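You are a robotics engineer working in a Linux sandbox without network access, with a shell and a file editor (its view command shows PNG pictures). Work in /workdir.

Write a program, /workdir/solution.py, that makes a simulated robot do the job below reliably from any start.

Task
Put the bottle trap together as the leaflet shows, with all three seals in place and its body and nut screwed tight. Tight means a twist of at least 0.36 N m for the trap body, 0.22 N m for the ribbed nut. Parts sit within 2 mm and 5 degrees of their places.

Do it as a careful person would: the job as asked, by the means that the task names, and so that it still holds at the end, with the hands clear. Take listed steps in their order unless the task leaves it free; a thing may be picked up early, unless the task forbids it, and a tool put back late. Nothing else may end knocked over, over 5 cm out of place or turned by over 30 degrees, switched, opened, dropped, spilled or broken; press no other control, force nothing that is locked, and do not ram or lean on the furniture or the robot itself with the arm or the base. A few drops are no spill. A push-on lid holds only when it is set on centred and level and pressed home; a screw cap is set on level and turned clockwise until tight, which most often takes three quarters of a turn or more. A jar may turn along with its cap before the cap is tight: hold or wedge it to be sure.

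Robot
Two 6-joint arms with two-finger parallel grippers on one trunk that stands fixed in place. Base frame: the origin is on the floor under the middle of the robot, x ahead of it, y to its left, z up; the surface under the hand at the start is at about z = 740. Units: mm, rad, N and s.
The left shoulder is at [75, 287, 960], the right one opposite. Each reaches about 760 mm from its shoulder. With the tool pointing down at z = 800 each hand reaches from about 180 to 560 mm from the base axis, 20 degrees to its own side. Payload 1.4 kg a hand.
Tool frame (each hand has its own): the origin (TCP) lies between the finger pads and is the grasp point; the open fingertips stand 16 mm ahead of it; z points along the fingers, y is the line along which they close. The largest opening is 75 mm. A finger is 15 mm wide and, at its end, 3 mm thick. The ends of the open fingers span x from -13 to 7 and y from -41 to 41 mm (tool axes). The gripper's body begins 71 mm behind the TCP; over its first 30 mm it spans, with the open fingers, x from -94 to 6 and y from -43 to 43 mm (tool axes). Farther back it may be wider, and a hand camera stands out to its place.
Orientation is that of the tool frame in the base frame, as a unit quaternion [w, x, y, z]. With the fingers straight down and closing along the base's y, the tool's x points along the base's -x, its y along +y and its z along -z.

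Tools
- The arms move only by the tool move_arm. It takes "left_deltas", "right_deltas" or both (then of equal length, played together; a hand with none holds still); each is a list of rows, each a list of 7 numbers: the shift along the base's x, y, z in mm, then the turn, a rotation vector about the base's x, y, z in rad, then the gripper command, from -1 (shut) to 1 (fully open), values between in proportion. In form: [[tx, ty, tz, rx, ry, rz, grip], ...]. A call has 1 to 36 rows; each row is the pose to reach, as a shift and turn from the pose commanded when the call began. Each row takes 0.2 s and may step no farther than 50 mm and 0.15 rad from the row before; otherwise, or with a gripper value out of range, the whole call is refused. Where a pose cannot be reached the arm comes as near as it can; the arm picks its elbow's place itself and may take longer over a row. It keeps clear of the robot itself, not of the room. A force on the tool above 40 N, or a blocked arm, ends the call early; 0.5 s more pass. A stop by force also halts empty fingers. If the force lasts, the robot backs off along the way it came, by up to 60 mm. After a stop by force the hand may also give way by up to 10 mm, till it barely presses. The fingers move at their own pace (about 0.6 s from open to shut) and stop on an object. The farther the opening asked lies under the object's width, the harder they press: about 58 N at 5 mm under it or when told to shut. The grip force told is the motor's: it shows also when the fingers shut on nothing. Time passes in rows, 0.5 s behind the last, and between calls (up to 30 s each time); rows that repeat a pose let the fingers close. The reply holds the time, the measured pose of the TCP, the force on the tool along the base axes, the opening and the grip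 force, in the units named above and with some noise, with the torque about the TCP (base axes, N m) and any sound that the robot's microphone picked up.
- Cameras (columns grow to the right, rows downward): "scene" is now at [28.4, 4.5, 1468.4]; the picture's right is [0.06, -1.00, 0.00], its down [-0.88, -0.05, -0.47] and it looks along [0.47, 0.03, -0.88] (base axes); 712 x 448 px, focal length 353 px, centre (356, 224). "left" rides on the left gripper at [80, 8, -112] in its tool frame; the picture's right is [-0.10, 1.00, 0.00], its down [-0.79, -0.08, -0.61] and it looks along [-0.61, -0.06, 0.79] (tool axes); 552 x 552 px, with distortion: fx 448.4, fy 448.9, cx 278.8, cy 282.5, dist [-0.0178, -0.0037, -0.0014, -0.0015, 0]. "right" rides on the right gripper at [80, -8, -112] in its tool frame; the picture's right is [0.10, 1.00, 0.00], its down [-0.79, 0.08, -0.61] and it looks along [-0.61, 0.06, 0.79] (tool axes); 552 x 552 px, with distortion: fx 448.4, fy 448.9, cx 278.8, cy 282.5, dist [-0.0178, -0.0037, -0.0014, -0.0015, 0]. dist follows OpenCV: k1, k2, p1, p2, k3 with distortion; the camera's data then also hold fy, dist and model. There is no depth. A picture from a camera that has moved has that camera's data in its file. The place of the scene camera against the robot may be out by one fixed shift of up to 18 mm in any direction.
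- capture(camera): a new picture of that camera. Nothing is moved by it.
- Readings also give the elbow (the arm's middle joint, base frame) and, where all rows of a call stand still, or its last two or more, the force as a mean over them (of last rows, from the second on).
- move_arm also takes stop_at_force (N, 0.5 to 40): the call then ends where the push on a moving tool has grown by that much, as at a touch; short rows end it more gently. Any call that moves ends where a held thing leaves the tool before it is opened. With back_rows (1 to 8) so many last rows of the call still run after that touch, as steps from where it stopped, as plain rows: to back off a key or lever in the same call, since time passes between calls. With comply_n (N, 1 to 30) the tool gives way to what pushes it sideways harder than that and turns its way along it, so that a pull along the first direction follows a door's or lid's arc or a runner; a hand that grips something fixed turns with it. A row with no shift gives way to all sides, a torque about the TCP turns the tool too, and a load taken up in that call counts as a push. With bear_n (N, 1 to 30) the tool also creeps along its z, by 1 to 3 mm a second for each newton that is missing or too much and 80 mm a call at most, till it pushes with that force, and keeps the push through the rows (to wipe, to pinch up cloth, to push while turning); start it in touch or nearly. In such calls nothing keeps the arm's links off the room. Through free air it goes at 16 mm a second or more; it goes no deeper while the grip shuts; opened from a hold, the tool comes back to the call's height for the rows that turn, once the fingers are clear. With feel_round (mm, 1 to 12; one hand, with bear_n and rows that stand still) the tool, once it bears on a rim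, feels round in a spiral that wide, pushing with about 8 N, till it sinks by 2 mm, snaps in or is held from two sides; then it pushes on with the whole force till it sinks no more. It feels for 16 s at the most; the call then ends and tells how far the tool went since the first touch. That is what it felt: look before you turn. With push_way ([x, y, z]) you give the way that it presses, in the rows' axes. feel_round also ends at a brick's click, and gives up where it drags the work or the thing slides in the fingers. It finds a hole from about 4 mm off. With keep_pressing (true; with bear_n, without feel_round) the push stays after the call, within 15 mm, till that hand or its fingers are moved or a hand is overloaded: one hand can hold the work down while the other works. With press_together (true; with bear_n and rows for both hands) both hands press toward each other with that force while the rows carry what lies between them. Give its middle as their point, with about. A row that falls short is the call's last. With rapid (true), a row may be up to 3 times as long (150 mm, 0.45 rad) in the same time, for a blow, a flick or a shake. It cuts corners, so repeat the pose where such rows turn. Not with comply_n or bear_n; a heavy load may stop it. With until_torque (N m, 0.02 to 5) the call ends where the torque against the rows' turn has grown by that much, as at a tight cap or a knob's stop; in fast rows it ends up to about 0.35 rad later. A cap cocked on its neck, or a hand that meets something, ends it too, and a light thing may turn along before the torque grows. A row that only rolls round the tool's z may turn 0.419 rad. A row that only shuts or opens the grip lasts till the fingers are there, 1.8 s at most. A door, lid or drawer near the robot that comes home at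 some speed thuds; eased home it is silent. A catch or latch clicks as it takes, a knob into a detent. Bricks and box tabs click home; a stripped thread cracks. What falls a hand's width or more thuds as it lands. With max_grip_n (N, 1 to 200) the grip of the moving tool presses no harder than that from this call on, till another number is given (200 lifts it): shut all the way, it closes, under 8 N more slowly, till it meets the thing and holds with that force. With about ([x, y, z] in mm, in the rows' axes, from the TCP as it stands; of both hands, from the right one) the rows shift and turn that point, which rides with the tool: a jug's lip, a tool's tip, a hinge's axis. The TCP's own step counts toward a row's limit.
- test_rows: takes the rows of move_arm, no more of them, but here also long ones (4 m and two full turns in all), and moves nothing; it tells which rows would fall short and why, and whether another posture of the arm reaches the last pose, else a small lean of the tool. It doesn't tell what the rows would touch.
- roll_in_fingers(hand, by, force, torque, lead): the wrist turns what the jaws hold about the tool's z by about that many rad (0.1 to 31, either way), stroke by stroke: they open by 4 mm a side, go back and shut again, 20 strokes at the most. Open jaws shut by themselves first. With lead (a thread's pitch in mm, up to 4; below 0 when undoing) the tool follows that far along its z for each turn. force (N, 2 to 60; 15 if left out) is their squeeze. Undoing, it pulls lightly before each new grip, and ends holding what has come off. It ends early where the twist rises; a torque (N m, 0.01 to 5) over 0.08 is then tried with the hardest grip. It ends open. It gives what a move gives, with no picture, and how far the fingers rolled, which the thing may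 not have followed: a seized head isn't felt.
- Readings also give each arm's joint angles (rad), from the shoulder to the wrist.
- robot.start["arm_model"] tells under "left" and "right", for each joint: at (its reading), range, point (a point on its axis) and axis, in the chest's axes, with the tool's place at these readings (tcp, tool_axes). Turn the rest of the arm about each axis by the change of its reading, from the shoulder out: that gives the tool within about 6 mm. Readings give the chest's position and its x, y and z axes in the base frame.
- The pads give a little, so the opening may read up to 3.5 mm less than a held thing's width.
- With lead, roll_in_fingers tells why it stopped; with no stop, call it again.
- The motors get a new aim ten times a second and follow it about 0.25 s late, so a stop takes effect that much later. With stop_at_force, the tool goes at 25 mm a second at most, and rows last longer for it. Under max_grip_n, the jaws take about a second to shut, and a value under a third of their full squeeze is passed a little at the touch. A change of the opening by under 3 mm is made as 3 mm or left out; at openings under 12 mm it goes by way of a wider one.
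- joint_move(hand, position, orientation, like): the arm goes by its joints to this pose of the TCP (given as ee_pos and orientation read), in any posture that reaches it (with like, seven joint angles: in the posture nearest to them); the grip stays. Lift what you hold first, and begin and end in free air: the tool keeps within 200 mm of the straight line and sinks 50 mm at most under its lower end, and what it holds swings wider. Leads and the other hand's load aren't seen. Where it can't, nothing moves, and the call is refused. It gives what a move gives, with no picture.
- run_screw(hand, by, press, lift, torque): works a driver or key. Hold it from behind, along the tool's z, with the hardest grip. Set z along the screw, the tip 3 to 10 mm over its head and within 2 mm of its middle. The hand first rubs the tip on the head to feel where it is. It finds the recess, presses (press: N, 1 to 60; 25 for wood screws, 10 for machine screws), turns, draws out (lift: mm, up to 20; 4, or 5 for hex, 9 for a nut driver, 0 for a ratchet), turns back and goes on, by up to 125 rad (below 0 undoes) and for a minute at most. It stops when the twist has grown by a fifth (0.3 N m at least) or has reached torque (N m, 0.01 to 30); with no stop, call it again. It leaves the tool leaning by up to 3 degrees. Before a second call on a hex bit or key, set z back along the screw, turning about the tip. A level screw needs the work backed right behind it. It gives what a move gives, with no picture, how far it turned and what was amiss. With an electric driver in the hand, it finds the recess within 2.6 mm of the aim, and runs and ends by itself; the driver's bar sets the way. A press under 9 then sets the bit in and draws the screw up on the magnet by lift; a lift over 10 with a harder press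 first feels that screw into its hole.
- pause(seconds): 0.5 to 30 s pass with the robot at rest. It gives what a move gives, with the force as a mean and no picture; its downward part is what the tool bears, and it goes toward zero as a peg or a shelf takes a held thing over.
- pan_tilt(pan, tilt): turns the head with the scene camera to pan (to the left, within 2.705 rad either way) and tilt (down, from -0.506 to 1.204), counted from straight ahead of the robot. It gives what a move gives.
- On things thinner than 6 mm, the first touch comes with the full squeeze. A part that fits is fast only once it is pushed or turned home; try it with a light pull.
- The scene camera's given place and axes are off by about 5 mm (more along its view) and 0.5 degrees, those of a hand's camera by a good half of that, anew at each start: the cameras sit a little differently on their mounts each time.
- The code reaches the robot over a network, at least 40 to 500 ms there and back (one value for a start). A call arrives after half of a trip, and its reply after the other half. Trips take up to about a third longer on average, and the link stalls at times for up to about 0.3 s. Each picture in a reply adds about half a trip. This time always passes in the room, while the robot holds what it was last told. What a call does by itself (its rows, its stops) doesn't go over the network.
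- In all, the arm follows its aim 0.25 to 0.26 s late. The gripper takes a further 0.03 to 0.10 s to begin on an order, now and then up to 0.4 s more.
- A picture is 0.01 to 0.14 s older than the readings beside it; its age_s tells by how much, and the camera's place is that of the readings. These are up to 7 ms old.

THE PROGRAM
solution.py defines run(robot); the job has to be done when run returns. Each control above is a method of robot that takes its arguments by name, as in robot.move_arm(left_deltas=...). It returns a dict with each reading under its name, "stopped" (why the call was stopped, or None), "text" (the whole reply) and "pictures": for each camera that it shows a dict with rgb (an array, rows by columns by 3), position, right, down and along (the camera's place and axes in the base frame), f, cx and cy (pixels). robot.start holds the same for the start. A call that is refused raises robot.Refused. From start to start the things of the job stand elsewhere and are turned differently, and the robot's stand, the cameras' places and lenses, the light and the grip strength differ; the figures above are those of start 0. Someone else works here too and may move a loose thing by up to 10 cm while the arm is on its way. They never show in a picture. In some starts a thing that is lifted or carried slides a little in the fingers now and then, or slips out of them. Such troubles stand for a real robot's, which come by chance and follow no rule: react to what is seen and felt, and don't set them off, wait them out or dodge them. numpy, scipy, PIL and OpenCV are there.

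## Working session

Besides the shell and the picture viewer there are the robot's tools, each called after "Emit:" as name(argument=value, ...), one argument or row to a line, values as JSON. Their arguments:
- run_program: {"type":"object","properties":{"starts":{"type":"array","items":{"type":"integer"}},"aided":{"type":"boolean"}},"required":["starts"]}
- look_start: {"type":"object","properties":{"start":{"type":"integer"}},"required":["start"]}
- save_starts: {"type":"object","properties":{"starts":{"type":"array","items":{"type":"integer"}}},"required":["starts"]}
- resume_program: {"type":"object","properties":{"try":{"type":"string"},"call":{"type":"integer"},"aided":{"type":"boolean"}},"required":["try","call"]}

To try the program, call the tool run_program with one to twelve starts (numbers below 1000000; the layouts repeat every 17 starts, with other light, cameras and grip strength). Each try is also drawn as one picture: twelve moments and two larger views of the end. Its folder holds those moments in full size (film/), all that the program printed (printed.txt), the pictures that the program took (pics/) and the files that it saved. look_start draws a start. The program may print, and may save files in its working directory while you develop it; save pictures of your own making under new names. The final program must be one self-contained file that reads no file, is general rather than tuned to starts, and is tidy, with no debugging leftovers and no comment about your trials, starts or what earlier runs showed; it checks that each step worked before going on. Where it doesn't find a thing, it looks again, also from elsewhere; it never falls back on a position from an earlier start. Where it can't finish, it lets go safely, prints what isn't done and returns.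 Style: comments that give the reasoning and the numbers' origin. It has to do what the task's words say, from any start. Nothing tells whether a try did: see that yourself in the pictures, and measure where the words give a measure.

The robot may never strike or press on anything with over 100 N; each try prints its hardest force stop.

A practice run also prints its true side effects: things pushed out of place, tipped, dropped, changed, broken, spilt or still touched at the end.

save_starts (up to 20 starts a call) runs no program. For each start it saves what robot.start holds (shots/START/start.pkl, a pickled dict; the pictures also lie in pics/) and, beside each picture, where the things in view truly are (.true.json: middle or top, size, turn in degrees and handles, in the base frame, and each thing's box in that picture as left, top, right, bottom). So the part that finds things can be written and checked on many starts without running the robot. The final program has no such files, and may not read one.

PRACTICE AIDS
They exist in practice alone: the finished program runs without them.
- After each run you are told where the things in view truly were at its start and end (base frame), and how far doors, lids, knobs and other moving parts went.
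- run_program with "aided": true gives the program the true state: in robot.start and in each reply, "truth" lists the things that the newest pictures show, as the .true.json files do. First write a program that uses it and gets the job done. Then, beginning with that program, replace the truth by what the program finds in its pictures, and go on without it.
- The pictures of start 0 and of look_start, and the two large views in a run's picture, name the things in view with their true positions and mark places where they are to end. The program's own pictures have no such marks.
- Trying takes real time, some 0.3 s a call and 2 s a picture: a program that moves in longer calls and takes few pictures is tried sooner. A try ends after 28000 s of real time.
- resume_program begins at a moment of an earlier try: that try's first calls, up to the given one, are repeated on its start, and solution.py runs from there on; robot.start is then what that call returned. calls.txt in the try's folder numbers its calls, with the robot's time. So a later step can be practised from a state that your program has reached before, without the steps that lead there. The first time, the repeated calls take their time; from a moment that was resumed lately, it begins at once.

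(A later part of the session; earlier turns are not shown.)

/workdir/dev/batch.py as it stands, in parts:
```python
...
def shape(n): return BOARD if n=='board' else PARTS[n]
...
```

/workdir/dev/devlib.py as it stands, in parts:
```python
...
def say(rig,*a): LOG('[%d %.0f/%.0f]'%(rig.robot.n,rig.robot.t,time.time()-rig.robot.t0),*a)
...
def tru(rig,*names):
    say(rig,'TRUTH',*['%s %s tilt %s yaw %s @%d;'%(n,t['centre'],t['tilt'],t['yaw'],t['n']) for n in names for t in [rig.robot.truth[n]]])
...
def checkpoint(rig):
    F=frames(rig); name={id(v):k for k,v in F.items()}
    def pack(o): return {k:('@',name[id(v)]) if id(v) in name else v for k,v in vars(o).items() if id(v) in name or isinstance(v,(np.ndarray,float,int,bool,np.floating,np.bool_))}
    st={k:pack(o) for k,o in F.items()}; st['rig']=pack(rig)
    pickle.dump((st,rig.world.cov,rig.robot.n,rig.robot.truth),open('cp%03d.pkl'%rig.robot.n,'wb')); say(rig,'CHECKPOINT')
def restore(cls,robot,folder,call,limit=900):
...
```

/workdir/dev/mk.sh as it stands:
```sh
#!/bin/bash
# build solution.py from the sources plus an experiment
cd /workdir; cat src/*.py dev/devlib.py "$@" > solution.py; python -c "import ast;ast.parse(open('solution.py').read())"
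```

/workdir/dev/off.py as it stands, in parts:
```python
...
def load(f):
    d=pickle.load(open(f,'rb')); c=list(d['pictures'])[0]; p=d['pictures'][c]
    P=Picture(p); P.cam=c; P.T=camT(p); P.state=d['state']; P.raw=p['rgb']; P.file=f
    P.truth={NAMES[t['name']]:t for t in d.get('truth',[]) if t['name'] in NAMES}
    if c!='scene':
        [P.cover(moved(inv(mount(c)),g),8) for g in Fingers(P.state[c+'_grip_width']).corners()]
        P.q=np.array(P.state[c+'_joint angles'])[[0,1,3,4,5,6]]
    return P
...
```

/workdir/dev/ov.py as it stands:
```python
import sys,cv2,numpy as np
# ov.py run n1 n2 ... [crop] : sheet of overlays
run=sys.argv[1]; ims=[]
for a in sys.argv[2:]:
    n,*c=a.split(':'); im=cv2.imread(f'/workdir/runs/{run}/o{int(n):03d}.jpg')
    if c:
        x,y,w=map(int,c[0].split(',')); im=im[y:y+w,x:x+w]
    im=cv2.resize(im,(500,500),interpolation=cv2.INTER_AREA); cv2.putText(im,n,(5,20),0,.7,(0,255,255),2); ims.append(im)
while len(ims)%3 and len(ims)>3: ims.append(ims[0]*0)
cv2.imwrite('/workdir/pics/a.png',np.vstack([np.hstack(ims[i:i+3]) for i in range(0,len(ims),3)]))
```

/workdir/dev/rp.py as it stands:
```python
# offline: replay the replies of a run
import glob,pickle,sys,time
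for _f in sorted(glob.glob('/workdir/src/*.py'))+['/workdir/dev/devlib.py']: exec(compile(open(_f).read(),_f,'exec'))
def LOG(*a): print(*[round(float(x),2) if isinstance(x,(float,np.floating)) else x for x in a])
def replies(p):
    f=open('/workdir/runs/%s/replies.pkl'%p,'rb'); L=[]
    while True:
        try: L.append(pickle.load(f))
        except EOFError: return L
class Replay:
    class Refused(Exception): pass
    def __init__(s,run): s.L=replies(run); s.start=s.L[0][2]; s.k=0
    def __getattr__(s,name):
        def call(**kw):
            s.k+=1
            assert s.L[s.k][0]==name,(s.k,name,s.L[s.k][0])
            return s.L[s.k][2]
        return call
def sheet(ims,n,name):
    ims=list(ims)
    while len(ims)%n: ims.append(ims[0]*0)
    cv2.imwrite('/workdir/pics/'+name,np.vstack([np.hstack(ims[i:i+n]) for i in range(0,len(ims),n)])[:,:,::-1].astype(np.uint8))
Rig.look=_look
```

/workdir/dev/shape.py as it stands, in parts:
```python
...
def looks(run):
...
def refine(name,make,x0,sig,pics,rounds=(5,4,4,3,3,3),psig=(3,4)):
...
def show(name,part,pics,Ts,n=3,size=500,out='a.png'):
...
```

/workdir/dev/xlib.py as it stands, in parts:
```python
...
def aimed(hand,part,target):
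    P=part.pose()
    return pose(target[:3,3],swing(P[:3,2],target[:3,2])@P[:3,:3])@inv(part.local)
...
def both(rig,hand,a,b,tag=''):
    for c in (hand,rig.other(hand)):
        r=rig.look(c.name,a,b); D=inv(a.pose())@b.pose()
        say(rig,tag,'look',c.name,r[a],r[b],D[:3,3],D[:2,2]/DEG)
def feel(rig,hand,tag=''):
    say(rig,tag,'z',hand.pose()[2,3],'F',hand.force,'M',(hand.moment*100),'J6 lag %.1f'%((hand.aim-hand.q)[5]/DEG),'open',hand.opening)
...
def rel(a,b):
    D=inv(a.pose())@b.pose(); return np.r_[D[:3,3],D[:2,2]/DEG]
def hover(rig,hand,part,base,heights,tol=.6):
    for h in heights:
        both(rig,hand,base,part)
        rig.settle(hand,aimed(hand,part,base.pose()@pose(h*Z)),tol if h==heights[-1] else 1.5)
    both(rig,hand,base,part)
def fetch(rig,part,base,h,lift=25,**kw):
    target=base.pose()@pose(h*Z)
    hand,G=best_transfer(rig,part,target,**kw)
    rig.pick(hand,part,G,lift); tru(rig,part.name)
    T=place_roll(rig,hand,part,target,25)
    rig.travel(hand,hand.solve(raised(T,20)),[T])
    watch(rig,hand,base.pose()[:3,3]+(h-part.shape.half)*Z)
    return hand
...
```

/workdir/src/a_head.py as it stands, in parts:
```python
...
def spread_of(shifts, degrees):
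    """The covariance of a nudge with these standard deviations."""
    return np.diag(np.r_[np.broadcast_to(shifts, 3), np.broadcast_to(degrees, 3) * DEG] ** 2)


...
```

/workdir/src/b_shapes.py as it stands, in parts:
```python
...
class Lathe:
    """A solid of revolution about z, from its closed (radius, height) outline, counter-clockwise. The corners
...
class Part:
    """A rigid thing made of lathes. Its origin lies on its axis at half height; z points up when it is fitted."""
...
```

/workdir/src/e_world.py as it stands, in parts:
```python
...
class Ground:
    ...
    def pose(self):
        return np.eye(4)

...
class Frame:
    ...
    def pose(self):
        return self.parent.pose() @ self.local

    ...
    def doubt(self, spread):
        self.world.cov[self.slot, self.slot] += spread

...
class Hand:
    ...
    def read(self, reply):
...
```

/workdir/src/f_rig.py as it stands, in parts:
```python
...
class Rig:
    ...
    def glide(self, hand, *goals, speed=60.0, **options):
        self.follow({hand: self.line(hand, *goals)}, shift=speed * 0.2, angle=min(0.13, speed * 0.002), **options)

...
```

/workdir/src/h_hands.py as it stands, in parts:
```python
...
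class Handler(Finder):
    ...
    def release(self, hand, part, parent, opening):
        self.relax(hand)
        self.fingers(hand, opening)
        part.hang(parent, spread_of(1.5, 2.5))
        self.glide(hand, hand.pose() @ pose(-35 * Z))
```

View /workdir/pics/a.png

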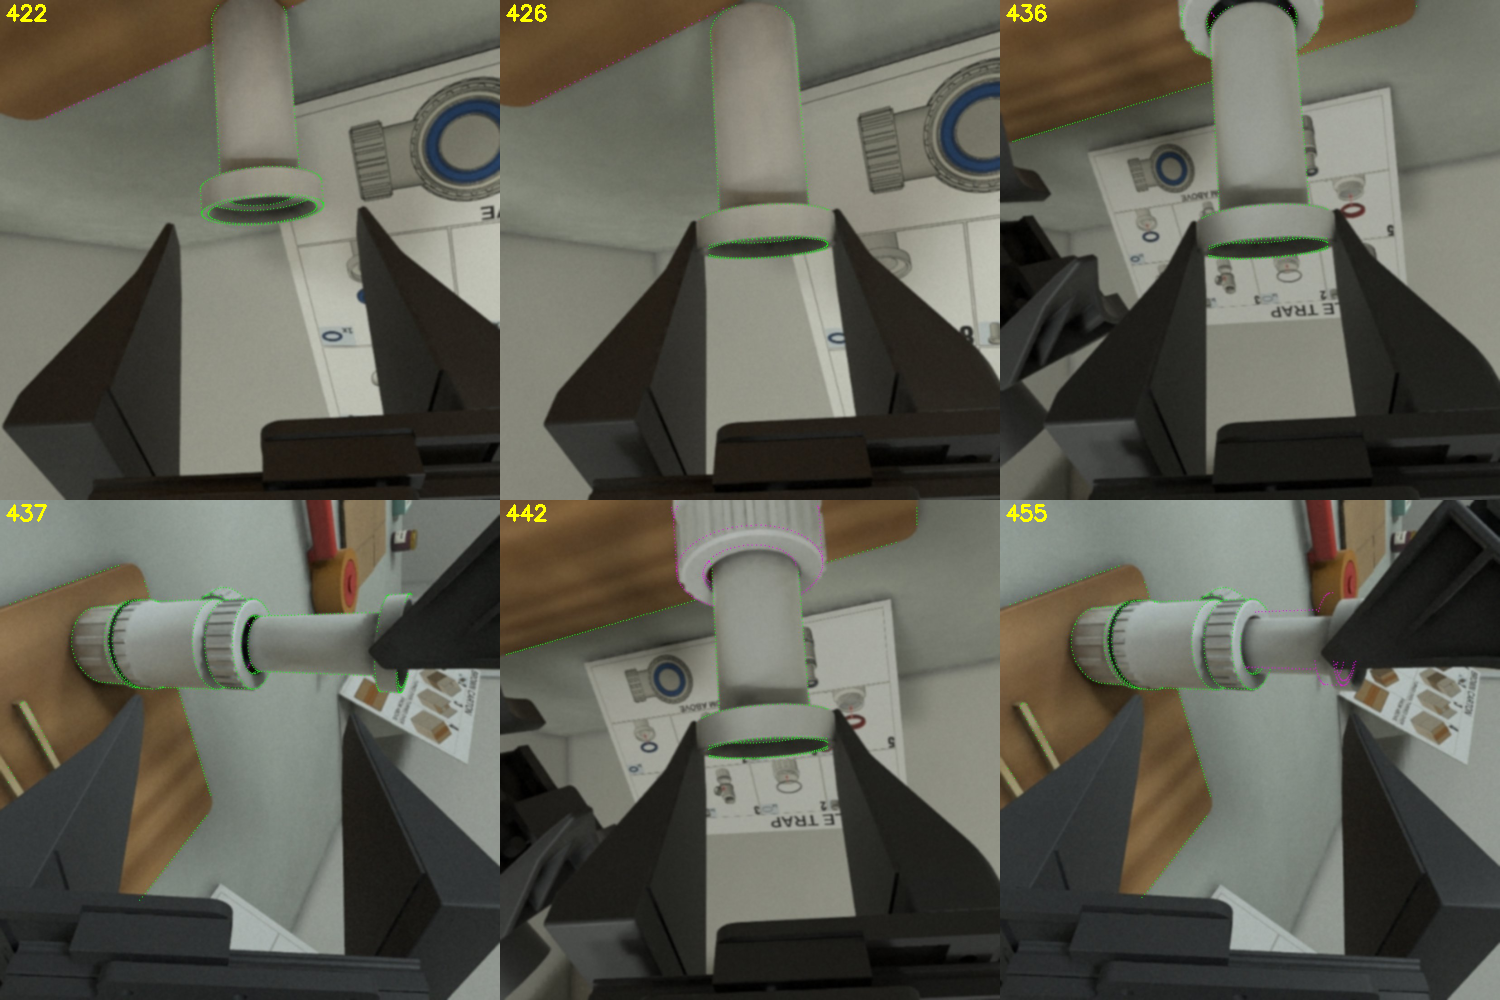

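View /workdir/runs/024_start13/film.png

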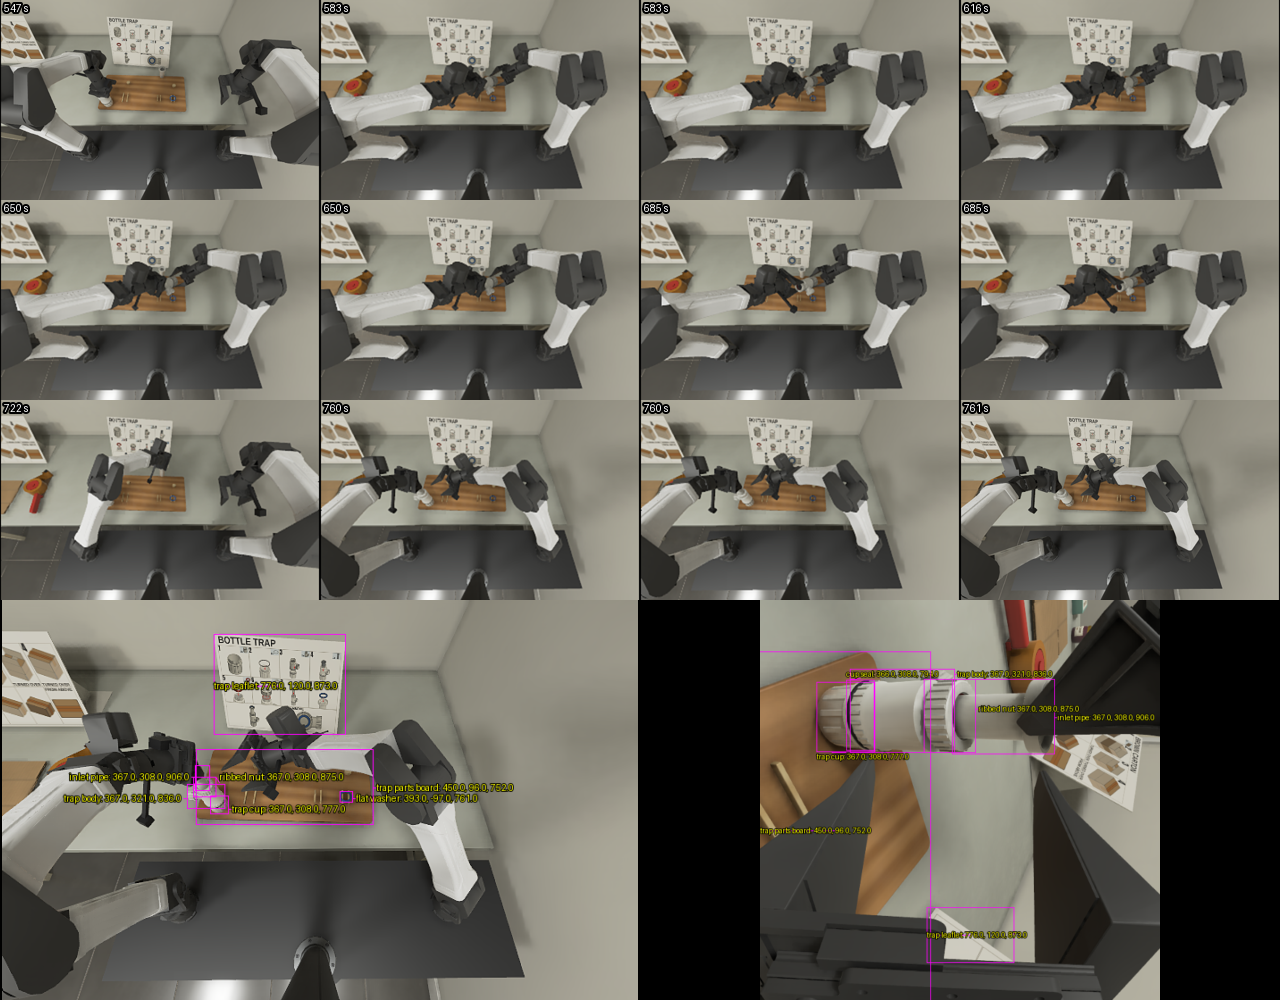

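```bash
cd /workdir; ls pics; ls runs/003_start3 | head -30
```

```text
a.png
all0.png
all1.png
all2.png
b.png
c.png
f_left.png
f_right.png
leaf_a.png
leaf_b.png
leaf_c.png
calls.txt
cap_001_scene.pkl
cap_002_left.pkl
cap_003_left.pkl
cap_004_left.pkl
cap_005_left.pkl
cap_006_left.pkl
cap_007_left.pkl
cap_008_left.pkl
cap_009_left.pkl
cap_010_left.pkl
cap_011_left.pkl
film
film.png
pics
printed.txt
solution.py
```

```bash
cd /workdir; python - <<'E'
import cv2,numpy as np
ims=[cv2.imread('pics/leaf_%s.png'%k) for k in 'abc']; print([i.shape for i in ims])
E
python - <<'E'
import pickle,cv2,numpy as np,glob
ims=[]
for f in sorted(glob.glob('/workdir/runs/003_start3/cap_*left.pkl')):
    d=pickle.load(open(f,'rb')); ims.append(cv2.resize(d['pictures']['left']['rgb'],(300,300)))
cv2.imwrite('/workdir/pics/a.png',np.vstack([np.hstack(ims[:5]),np.hstack(ims[5:10])])[:,:,::-1])
E
```

```text
[(1104, 1656, 3), (1104, 1104, 3), (1560, 1600, 3)]
```

View /workdir/pics/leaf_a.png

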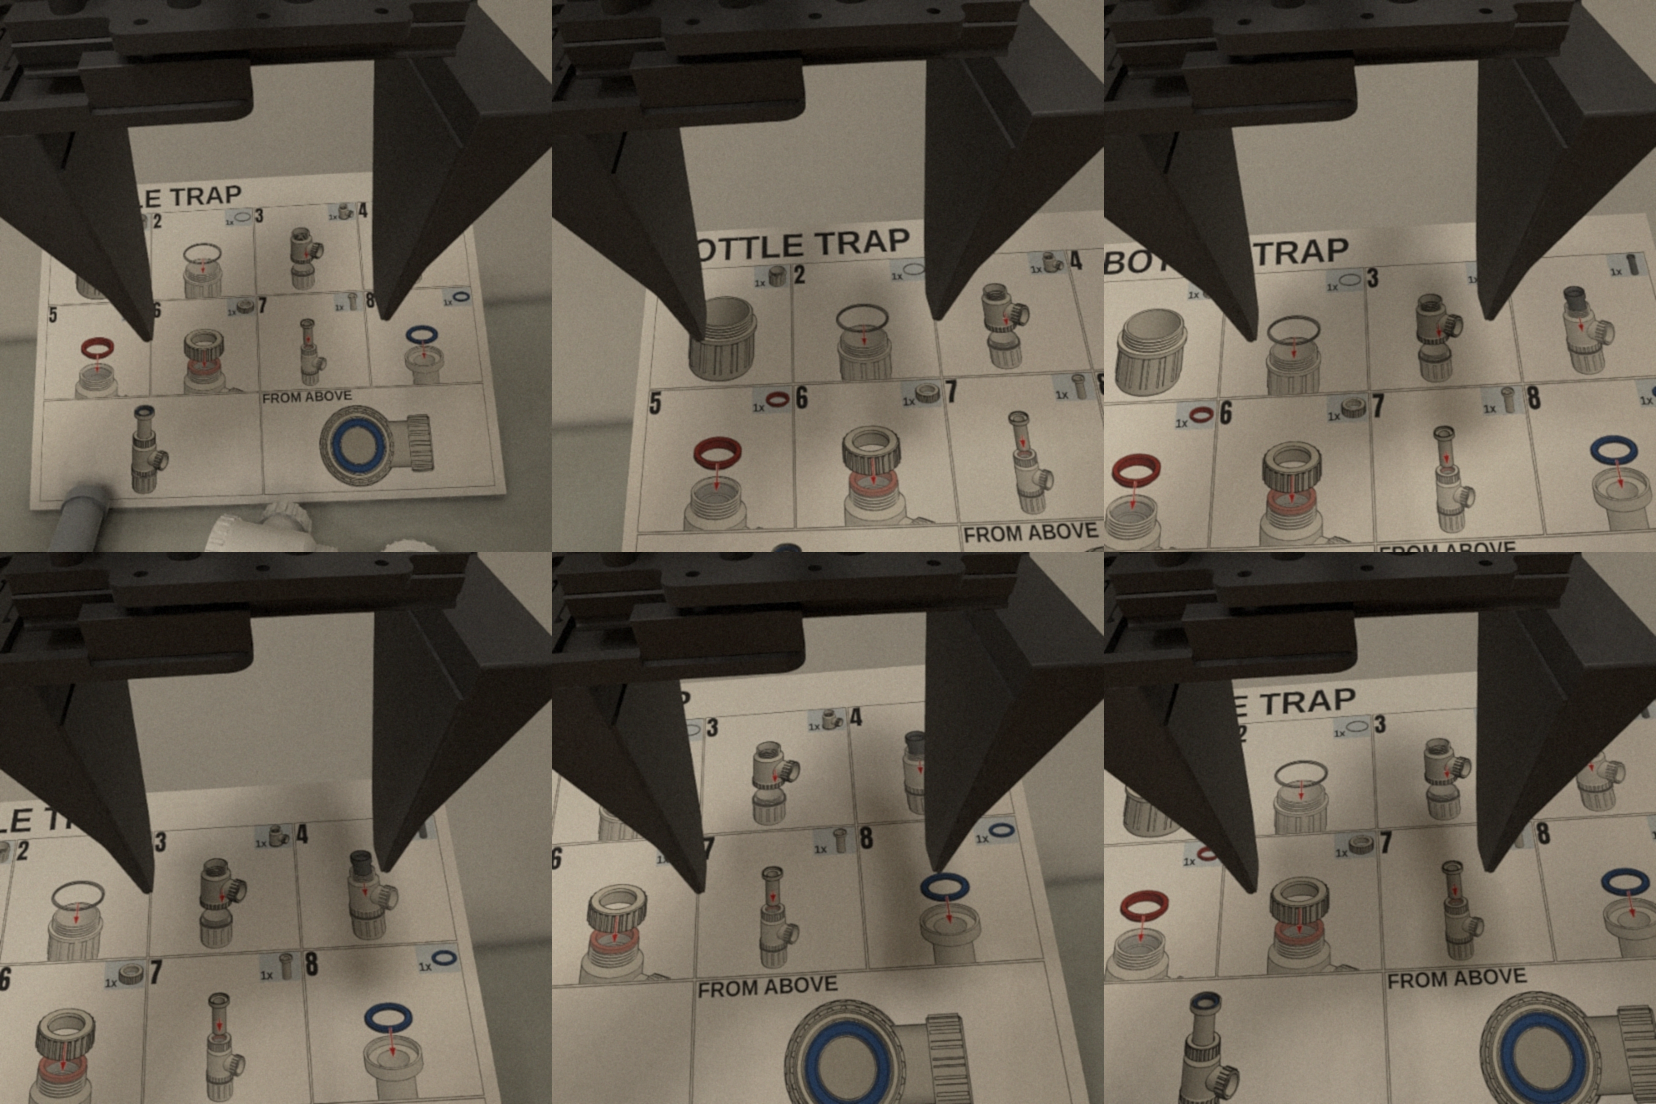

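View /workdir/pics/leaf_c.png

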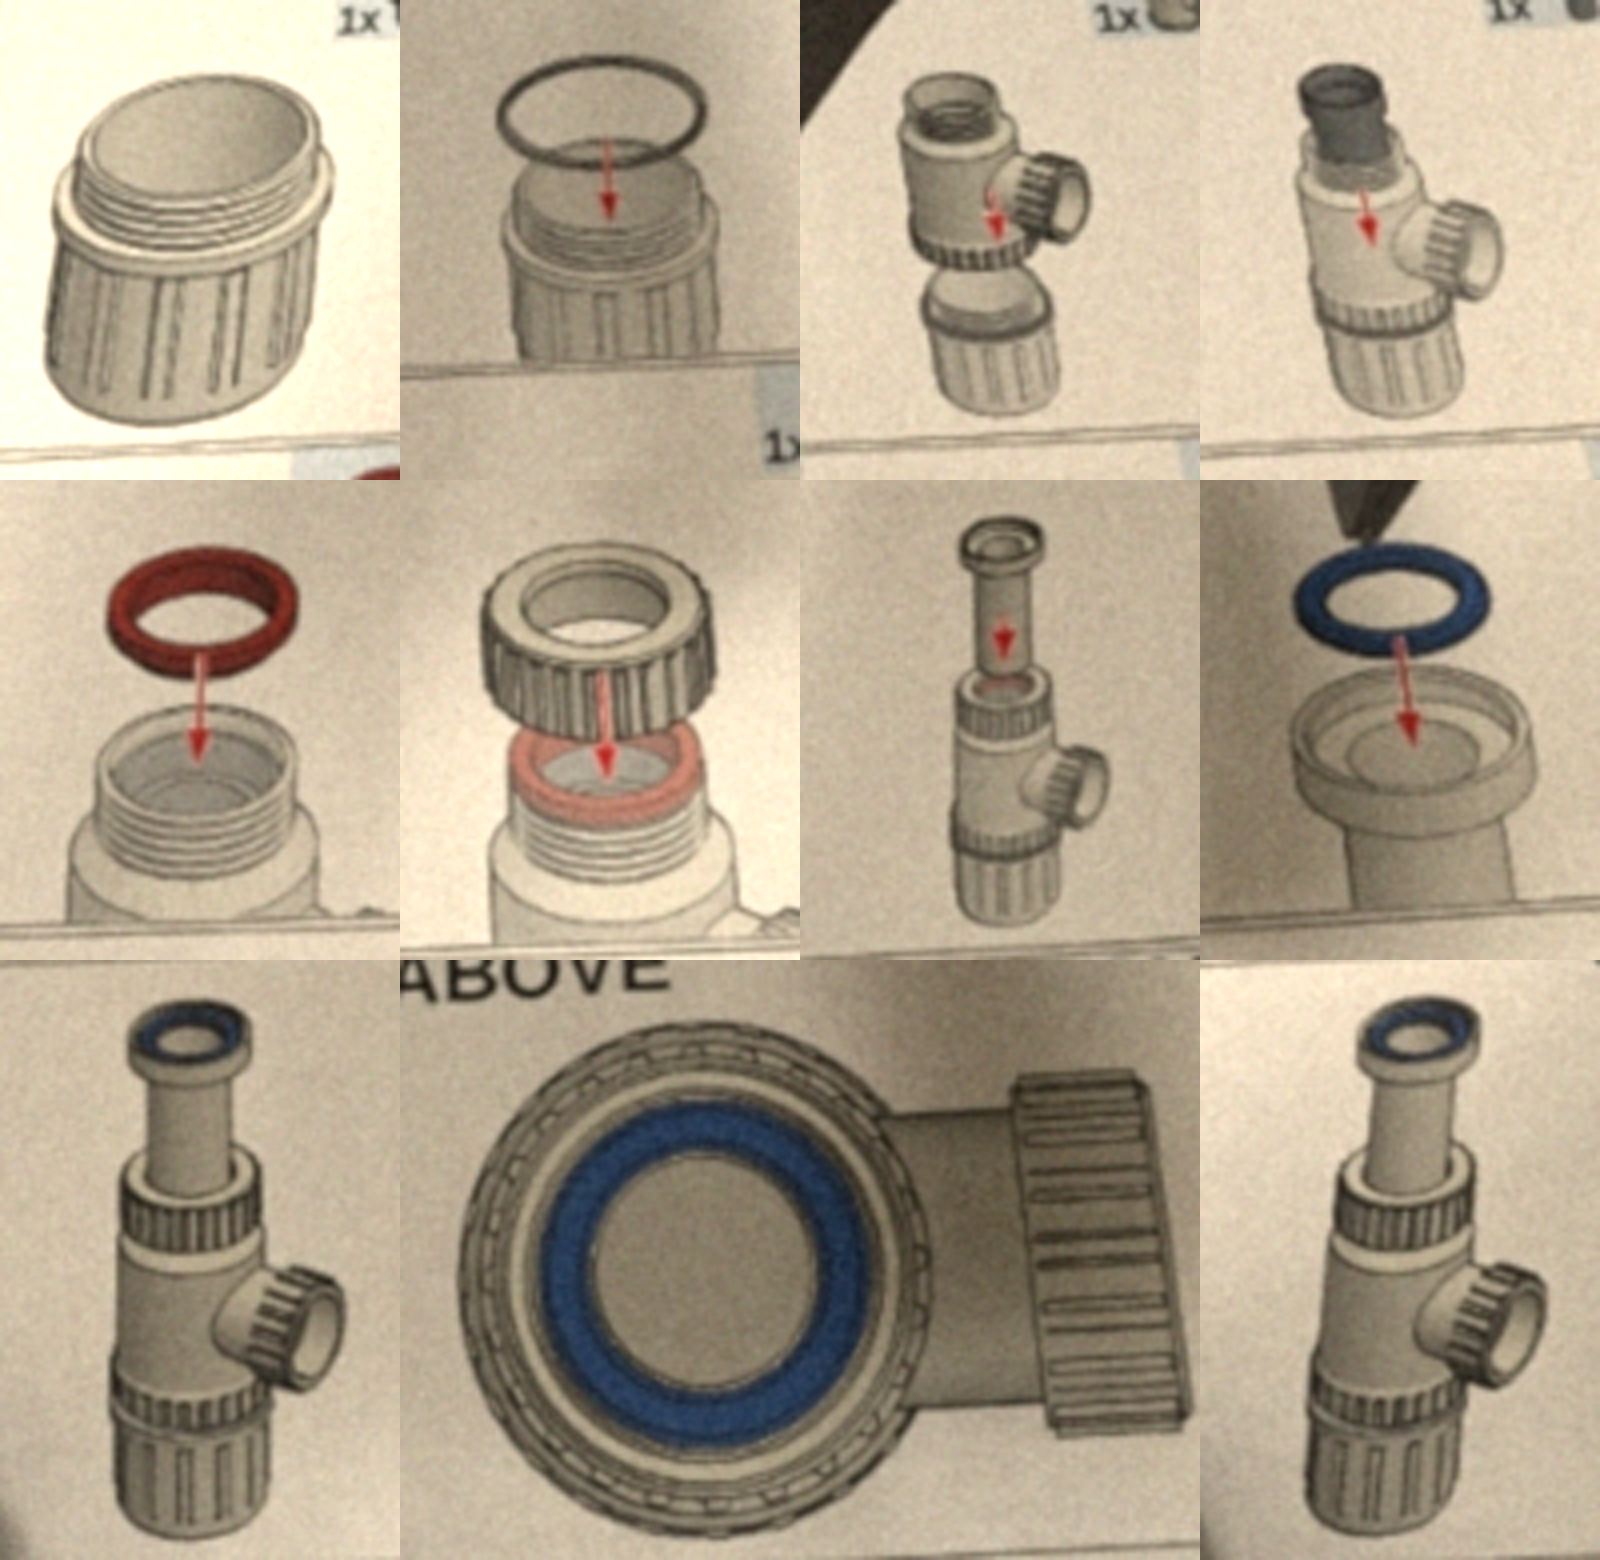

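```bash
cd /workdir; cat > dev/x13.py <<'E'
def run(robot):
    rig=restore(Handler,robot,'024_start13',445,520)
    try:
        P=rig.parts; body,nut,pipe,washer=[P[k] for k in 'body nut pipe washer'.split()]; A,B=rig.hands
        rig.release(A,pipe,body,66); body.doubt(spread_of((1,1,0),.3))
        both(rig,A,body,pipe); tru(rig,'body','pipe'); checkpoint(rig)
        hand=fetch(rig,washer,pipe,41.3+2.3+2)
        hover(rig,hand,washer,pipe,(53,46))
        tru(rig,'pipe','washer'); checkpoint(rig)
        for h in (42.5,):
            rig.glide(hand,aimed(hand,washer,pipe.pose()@pose(h*Z)),speed=30,free=False); feel(rig,hand,h); say(rig,rel(pipe,washer))
        both(rig,hand,pipe,washer); tru(rig,'pipe','washer'); checkpoint(rig)
        rig.release(hand,washer,pipe,12); body.doubt(spread_of((1,1,0),0)); washer.doubt(spread_of((1,1,4),(5,5,0)))
        both(rig,hand,pipe,washer); tru(rig,'body','pipe','washer'); checkpoint(rig)
    except Exception:
        print(traceback.format_exc()[-900:])
E
dev/mk.sh dev/xlib.py dev/x13.py
```

```text
(no output)
```

Emit:
resume_program(
  try="024_start13",
  call=445,
  aided=true,
)

```text
start 13: the program ran to its end; ended at 805 s after 38 calls; force stops 0; side effects: none; picture: runs/025_start13/film.png
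truly, at the start (base frame, mm): trap cup middle [397.0, 102.0, 777.0], turned -68.0 degrees; cup seal middle [403.0, 213.0, 761.0], turned -92.0 degrees; dip tube middle [543.0, 111.0, 798.0], turned 164.0 degrees; cone washer middle [396.0, -7.0, 763.0], turned -92.0 degrees; inlet pipe middle [576.0, -29.0, 791.0], turned 153.0 degrees; flat washer middle [393.0, -97.0, 761.0], turned -92.0 degrees; trap body middle [564.0, 287.0, 776.0], turned -40.0 degrees; ribbed nut middle [496.0, 45.0, 759.0], turned 168.0 degrees; trap parts board middle [450.0, 96.0, 752.0], turned -92.0 degrees
truly, at the end (base frame, mm): trap cup middle [368.0, 308.0, 777.0], turned 60.0 degrees; cup seal middle [367.0, 308.0, 794.0], turned 178.0 degrees; cone washer middle [368.0, 308.0, 877.0], turned 120.0 degrees; inlet pipe middle [369.0, 309.0, 906.0], turned 161.0 degrees; flat washer middle [369.0, 308.0, 944.0], turned -8.0 degrees; trap body middle [368.0, 321.0, 836.0], turned 90.0 degrees; ribbed nut middle [368.0, 308.0, 875.0], turned 22.0 degrees; trap parts board middle [450.0, 96.0, 752.0], turned -92.0 degrees
```

```bash
cd /workdir; grep -v CHECK runs/025_start13/log.txt | cut -c1-190; python dev/ov.py 025_start13 $(ls runs/025_start13/o*.jpg | sed 's/.*o\([0-9]*\).jpg/\1/' | awk '{a[NR]=$1} END{print a[NR-5],a[NR-4],a[NR-3],a[NR-2],a[NR-1],a[NR]}')
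```

```text
[449 752/11]  look left None 0.67 [-0.2 -2.3 69.6] [0.2 0.4]
[450 752/13]  look right 0.7 0.69 [ 0.4 -1.1 70.2] [0.1 0.1]
[450 752/13] TRUTH body [368.0, 321.0, 836.0] tilt 0 yaw 90.0 @450; pipe [369.0, 309.0, 906.0] tilt 0 yaw 160.0 @450;
[450 752/13] plan washer 0.93 left -15.0
[453 761/26] look 0.9
[454 763/29] settle [2.  0.  0.9]
[455 765/31] settle [0.7 0.2 1.7]
[456 765/32] look 0.89
[457 767/34] settle [-0.1  0.3 -1.4]
[458 769/35] settle [-0.6  1.4 -1.8]
[459 771/36] settle [-0.3  0.5 -0.5]
[460 772/39] gripped 6.6 28.3
[462 774/44] held 0.9 [ 1.3 -0.5  1.7  2.6  0.1 -0.1]
[462 774/44] TRUTH washer [391.0, -99.0, 785.0] tilt 2 yaw -90.0 @462;
[462 774/44] place ease 1.0
[465 784/65]  look left 0.67 0.83 [-3.6  0.5 63.4] [0.6 0. ]
[466 784/69]  look right 0.65 0.78 [-3.   0.7 64.2] [ 0.3 -0.2]
[467 787/73] settle [ 0.7 -1.5  0.5]
[468 789/76] settle [1.6 0.5 2.2]
[469 790/79] settle [-1.   0.3  0.1]
[470 790/81]  look left 0.67 0.79 [ 1.2 -0.5 52.9] [0.1 0.1]
[471 790/84]  look right 0.6 0.82 [ 1.3 -0.5 53. ] [-0.   0.1]
[472 793/86] settle [0.2 1.  1.5]
[473 795/88] settle [0.3 0.3 0.2]
[474 795/90]  look left 0.68 0.82 [ 0.1 -0.7 46. ] [-0.2  0. ]
[475 795/93]  look right 0.52 0.71 [ 0.  -0.8 45.8] [-0.2  0.1]
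[475 795/93] TRUTH pipe [369.0, 309.0, 906.0] tilt 0 yaw 160.0 @475; washer [369.0, 309.0, 952.0] tilt 0 yaw -8.0 @475;
[476 798/96] 42.5 z 963.69 F [-3.   0.9 -1.1] M [-8. -2. -5.] J6 lag -0.2 open 6.6
[476 798/96] [-1.3  0.3 43.1  0.3  0. ]
[477 798/98]  look left 0.7 0.87 [-1.3 -0.1 43.4] [ 0.5 -0.2]
[478 798/102]  look right 0.52 0.78 [-1.1 -0.1 43.7] [ 0.5 -0.3]
[478 798/102] TRUTH pipe [369.0, 308.0, 906.0] tilt 1 yaw 160.0 @478; washer [370.0, 308.0, 950.0] tilt 1 yaw -8.0 @478;
[482 804/116]  look left 0.7 0.7 [-1.6 -1.2 37. ] [-2.7 -1.9]
[483 804/118]  look right 0.64 0.65 [-0.8 -0.9 38. ] [-1.7 -1.8]
[483 804/118] TRUTH body [368.0, 321.0, 836.0] tilt 0 yaw 90.0 @483; pipe [369.0, 309.0, 906.0] tilt 0 yaw 161.0 @483; washer [369.0, 308.0, 944.0] tilt 0 yaw -8.0 @483;
```

View /workdir/pics/a.png

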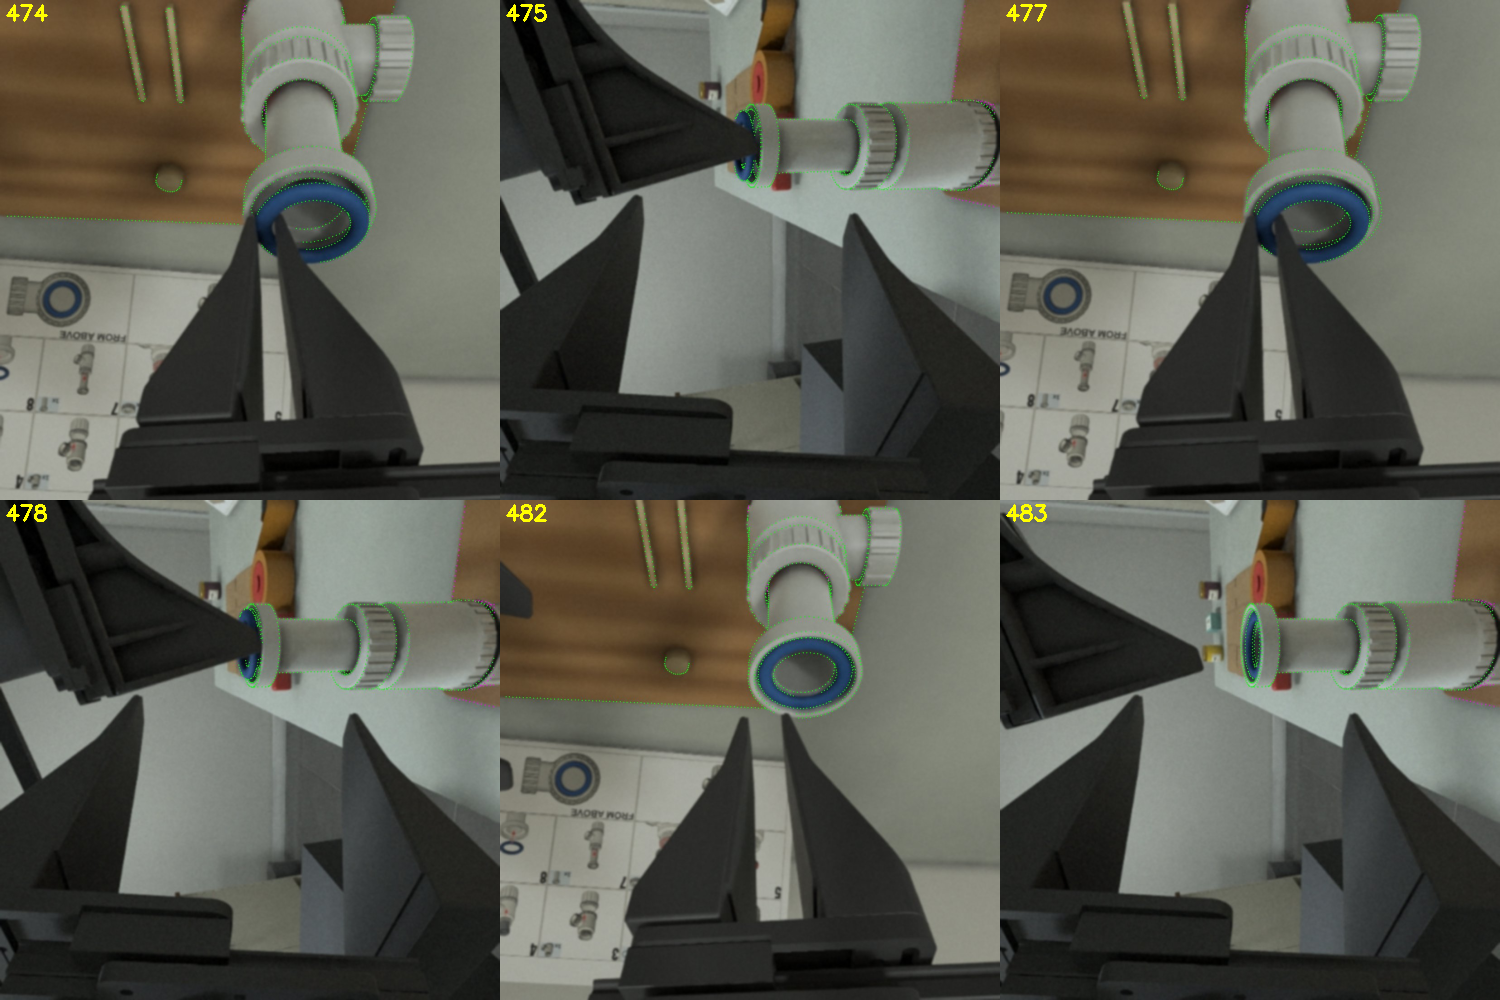

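```bash
cd /workdir; cat > dev/t24.py <<'E'
exec(open('/workdir/dev/shape.py').read())
def pick(name,spec):
    out=[]
    for run,ns in spec.items(): out+=[P for P in looks(run+'_start13') if P.n in ns and name in P.poses]
    return out
name=sys.argv[1]
if name=='nut':
    make=lambda ro,ro2,ri,zi,rin,zb:Part("plain",Lathe([(rin,zb),(ro,zb),(ro2,9.4),(ri,9.4),(ri,zi),(rin,zi)]))
    x0=dict(ro=26.7,ro2=26.5,ri=17.2,zi=6.5,rin=23.2,zb=-9.4); sig=dict(zb=.2)
    pics=pick(name,{'022':(302,304,310,313,314,317,320,329,330,344),'024':(430,437),'025':(450,475,482)})
if name=='tube':
    make=lambda ro,rc,zc,ri,zf,rin,zb:Part("plain",Lathe([(rin,zb),(ro,zb),(ro,zc),(rc,zc),(rc,48.5),(ri,48.5),(ri,zf),(rin,zf)]))
    x0=dict(ro=15.9,rc=18.8,zc=36.5,ri=16.8,zf=39,rin=13.5,zb=-48.5); sig=dict(zb=.1)
    pics=pick(name,{'020':(232,234,238,241,242,245,254,262,221),'018':(130,154),'021':(266,298)})
if name=='pipe':
    make=lambda ro,rc,zc,ri,zf,rin,zb:Part("plain",Lathe([(rin,zb),(ro,zb),(ro,zc),(rc,zc),(rc,41.4),(ri,41.4),(ri,zf),(rin,zf)]))
    x0=dict(ro=15.9,rc=24,zc=31.5,ri=21.4,zf=35.2,rin=13.3,zb=-41.4); sig=dict(zb=.1)
    pics=pick(name,{'024':(418,422,426,429,430,434,437),'018':(130,),'025':(449,450,465,466,470,482)})
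if name=='cup':
    make=lambda r0,z1,r1,r2,zf0,rf,zf1,rt,ri,zt:Part("plain",Lathe([(0,-27),(r0,-27),(r1,z1),(r2,zf0),(rf,zf0),(rf,zf1),(rt,zf1),(rt,zt),(ri,zt),(ri,-24),(0,-24)]))
    x0=dict(r0=25,z1=-23,r1=27.4,r2=28,zf0=12,rf=30,zf1=15.7,rt=26.2,ri=23.3,zt=26.8); sig=dict(zt=.2)
    pics=pick(name,{'016':(65,66,78,79,82,88,99),'018':(130,133,140,154),'020':(242,),'021':(290,),'023':(356,359)})
part,Ts=refine(name,make,x0,sig,pics,rounds=(5,4,4,3,3,3,3),psig=(2,2))
show(name,part,pics[:15],Ts[:15],5,320,name+'.png')
E
for n in nut tube pipe cup; do python dev/t24.py $n | tail -n +7; done
```

```text
q [0.54 0.57 0.62 0.54 0.58 0.64 0.62 0.53 0.57 0.58 0.6  0.58 0.68 0.53 0.58]
ro=26.12(0.07) ro2=25.97(0.07) ri=16.84(0.05) zi=7.23(0.06) rin=23.83(0.10) zb=-9.03(0.07)
022_start13 302 left dist 173 along view -3.8 [ 0.61  2.1   3.18  2.12 -0.18 -0.  ]
022_start13 304 left dist 165 along view -0.7 [ 0.21  0.66  0.39  0.1  -0.45  0.  ]
022_start13 310 left dist 147 along view -0.8 [ 0.23  0.72  0.46  0.76 -0.25 -0.  ]
022_start13 313 left dist 146 along view -1.6 [ 0.28  1.22  1.06  1.19 -0.19 -0.  ]
022_start13 314 right dist 245 along view 0.4 [-0.97  1.22 -0.16  1.05  0.53  0.  ]
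022_start13 317 right dist 250 along view 1.3 [-1.24 -0.23 -0.62  0.65  0.16  0.  ]
022_start13 320 right dist 252 along view 1.4 [-1.14 -0.51 -0.72  0.25 -0.11 -0.  ]
022_start13 329 left dist 178 along view 0.0 [ 0.06  0.41 -0.23  0.7  -0.11  0.  ]
022_start13 330 right dist 256 along view 3.2 [-2.76 -1.19 -1.08  0.5   0.77 -0.  ]
022_start13 344 left dist 147 along view -0.2 [ 0.01  0.31 -0.02 -0.07 -0.41  0.  ]
024_start13 430 right dist 260 along view 1.0 [ 0.63 -0.25 -0.72 -0.64  0.36  0.  ]
024_start13 437 right dist 260 along view 1.4 [ 0.92 -0.63 -0.84 -0.77 -0.04  0.  ]
025_start13 450 right dist 262 along view 2.1 [ 1.62 -0.67 -1.23 -0.36 -0.8  -0.  ]
025_start13 475 right dist 282 along view 1.6 [ 1.31  0.09 -0.95 -0.81 -0.96 -0.  ]
025_start13 482 left dist 233 along view -3.9 [-0.51  2.1   3.32  0.64  1.53  0.  ]
q [0.   0.67 0.65 0.58 0.59 0.85 0.76 0.76 0.65 0.59 0.63 0.55 0.68]
ro=15.81(0.03) rc=18.65(0.05) zc=37.40(0.05) ri=16.88(0.05) zf=39.76(0.05) rin=13.13(0.08) zb=-48.43(0.10)
020_start13 221 left dist 291 along view 0.0 [0. 0. 0. 0. 0. 0.]
020_start13 232 left dist 207 along view 0.3 [ 0.29  0.04 -0.71  0.12  0.64  0.  ]
020_start13 234 left dist 194 along view 0.0 [-0.02 -0.02 -0.02  0.    0.94 -0.  ]
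020_start13 238 left dist 172 along view -0.3 [ 0.34 -0.02  0.14  0.06  0.29 -0.  ]
020_start13 241 left dist 172 along view -0.4 [ 0.37 -0.14  0.15 -0.11  0.14 -0.  ]
020_start13 242 right dist 249 along view 1.8 [-0.17 -1.84 -0.28 -0.71 -0.57  0.  ]
020_start13 245 right dist 250 along view 1.3 [-0.05 -1.24 -0.46 -0.26 -0.59  0.  ]
020_start13 254 right dist 251 along view -0.3 [-0.12  0.41 -0.75 -0.2  -0.44 -0.  ]
020_start13 262 right dist 272 along view -1.1 [ 0.82  1.36 -0.36  1.13 -1.93  0.  ]
018_start13 130 right dist 454 along view 3.6 [-1.02 -2.22 -2.74  0.49 -0.44  0.  ]
018_start13 154 right dist 383 along view 1.5 [-0.54 -1.08 -0.94 -0.13 -0.2  -0.  ]
021_start13 266 left dist 213 along view -1.7 [2.26 0.62 0.27 1.5  0.26 0.  ]
021_start13 298 left dist 227 along view 0.3 [-0.66 -1.67 -0.96 -3.01  0.93 -0.  ]
q [0.65 0.64 0.67 0.72 0.7  0.64 0.68 0.6  0.67 0.69 0.64 0.62 0.69 0.61]
ro=15.91(0.03) rc=24.00(0.05) zc=31.28(0.03) ri=21.70(0.05) zf=35.36(0.03) rin=13.27(0.05) zb=-41.29(0.09)
024_start13 418 left dist 189 along view -0.2 [ 0.3   0.02 -0.04 -0.45 -0.81  0.  ]
024_start13 422 left dist 177 along view 0.0 [-0.02  0.02 -0.04 -0.36 -0.78 -0.  ]
024_start13 426 left dist 155 along view 0.7 [-0.61  0.02 -0.26 -0.03 -0.27  0.  ]
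024_start13 429 left dist 155 along view 0.4 [-0.4  -0.04 -0.17  0.06 -0.33  0.  ]
024_start13 430 right dist 230 along view 1.2 [ 0.01 -1.16 -0.31  0.45 -0.21 -0.  ]
024_start13 434 right dist 235 along view 0.6 [ 0.15 -0.53 -0.27  0.52 -0.3  -0.  ]
024_start13 437 right dist 237 along view 0.9 [ 0.04 -0.86 -0.41  0.29 -0.19  0.  ]
018_start13 130 right dist 411 along view 4.1 [-1.38 -2.18 -3.17 -0.09  0.36  0.  ]
025_start13 449 left dist 187 along view 0.4 [-0.28  0.01 -0.31 -0.02 -0.67  0.  ]
025_start13 450 right dist 247 along view 0.9 [ 0.01 -0.78 -0.39  0.37 -0.1   0.  ]
025_start13 465 left dist 196 along view 1.2 [-0.41 -0.26 -1.15  0.07 -0.21 -0.  ]
025_start13 466 right dist 270 along view 2.4 [ 0.7  -2.06 -0.99  0.08 -0.01 -0.  ]
025_start13 470 left dist 188 along view 0.4 [-0.06  0.04 -0.48  0.1  -0.33  0.  ]
025_start13 482 left dist 212 along view 1.2 [-0.22 -0.19 -1.21  0.72 -0.38  0.  ]
q [0.65 0.57 0.73 0.67 0.71 0.71 0.78 0.82 0.77 0.72 0.68 0.77 0.8  0.82 0.78]
r0=25.89(0.14) z1=-23.52(0.21) r1=27.69(0.07) r2=28.40(0.09) zf0=10.88(0.12) rf=30.01(0.07) zf1=15.38(0.13) rt=26.67(0.07) ri=23.66(0.07) zt=26.47(0.13)
016_start13 65 left dist 207 along view 2.2 [-0.51  0.78 -2.02 -0.23 -0.55  0.  ]
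016_start13 66 right dist 265 along view 2.3 [-0.82  2.17 -0.42 -0.42 -0.48 -0.  ]
016_start13 78 left dist 263 along view 0.1 [ 0.22  0.16 -0.12 -1.05 -0.15  0.  ]
016_start13 79 right dist 280 along view 1.7 [ 0.23  1.69 -0.49  0.55 -0.11 -0.  ]
016_start13 82 right dist 278 along view 0.1 [ 0.19  0.58  0.66  1.   -0.2  -0.  ]
016_start13 88 right dist 279 along view 0.7 [ 0.2   1.03  0.24  0.99 -0.17  0.  ]
016_start13 99 right dist 276 along view -0.2 [-0.04  0.44  0.88  0.88 -0.06 -0.  ]
018_start13 130 right dist 207 along view 0.6 [ 0.57 -0.35  0.02  0.45 -0.17  0.  ]
018_start13 133 right dist 172 along view -0.3 [-0.16 -0.04  0.51  0.27 -0.29 -0.  ]
018_start13 140 right dist 142 along view -0.0 [ 0.21  0.06  0.33  0.4   0.11 -0.  ]
018_start13 154 right dist 142 along view -0.3 [ 0.06 -0.17  0.76 -0.28  0.2  -0.  ]
020_start13 242 right dist 304 along view -0.1 [ 0.23 -0.55  0.38 -0.14 -0.97 -0.  ]
021_start13 290 right dist 295 along view -2.0 [-0.89  0.34  2.12 -0.65 -0.83 -0.  ]
023_start13 356 right dist 203 along view 0.0 [-0.2  -0.16  0.4  -0.94  0.58 -0.  ]
023_start13 359 right dist 173 along view 0.0 [-0.13 -0.12  0.31 -0.93  0.49 -0.  ]Traceback (most recent call last):
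  File "/workdir/dev/t24.py", line 24, in <module>
    show(name,part,pics[:15],Ts[:15],5,320,name+'.png')
    ~~~~^^^^^^^^^^^^^^^^^^^^^^^^^^^^^^^^^^^^^^^^^^^^^^^
  File "<string>", line 47, in show
AttributeError: 'Fit' object has no attribute 'outline'
```

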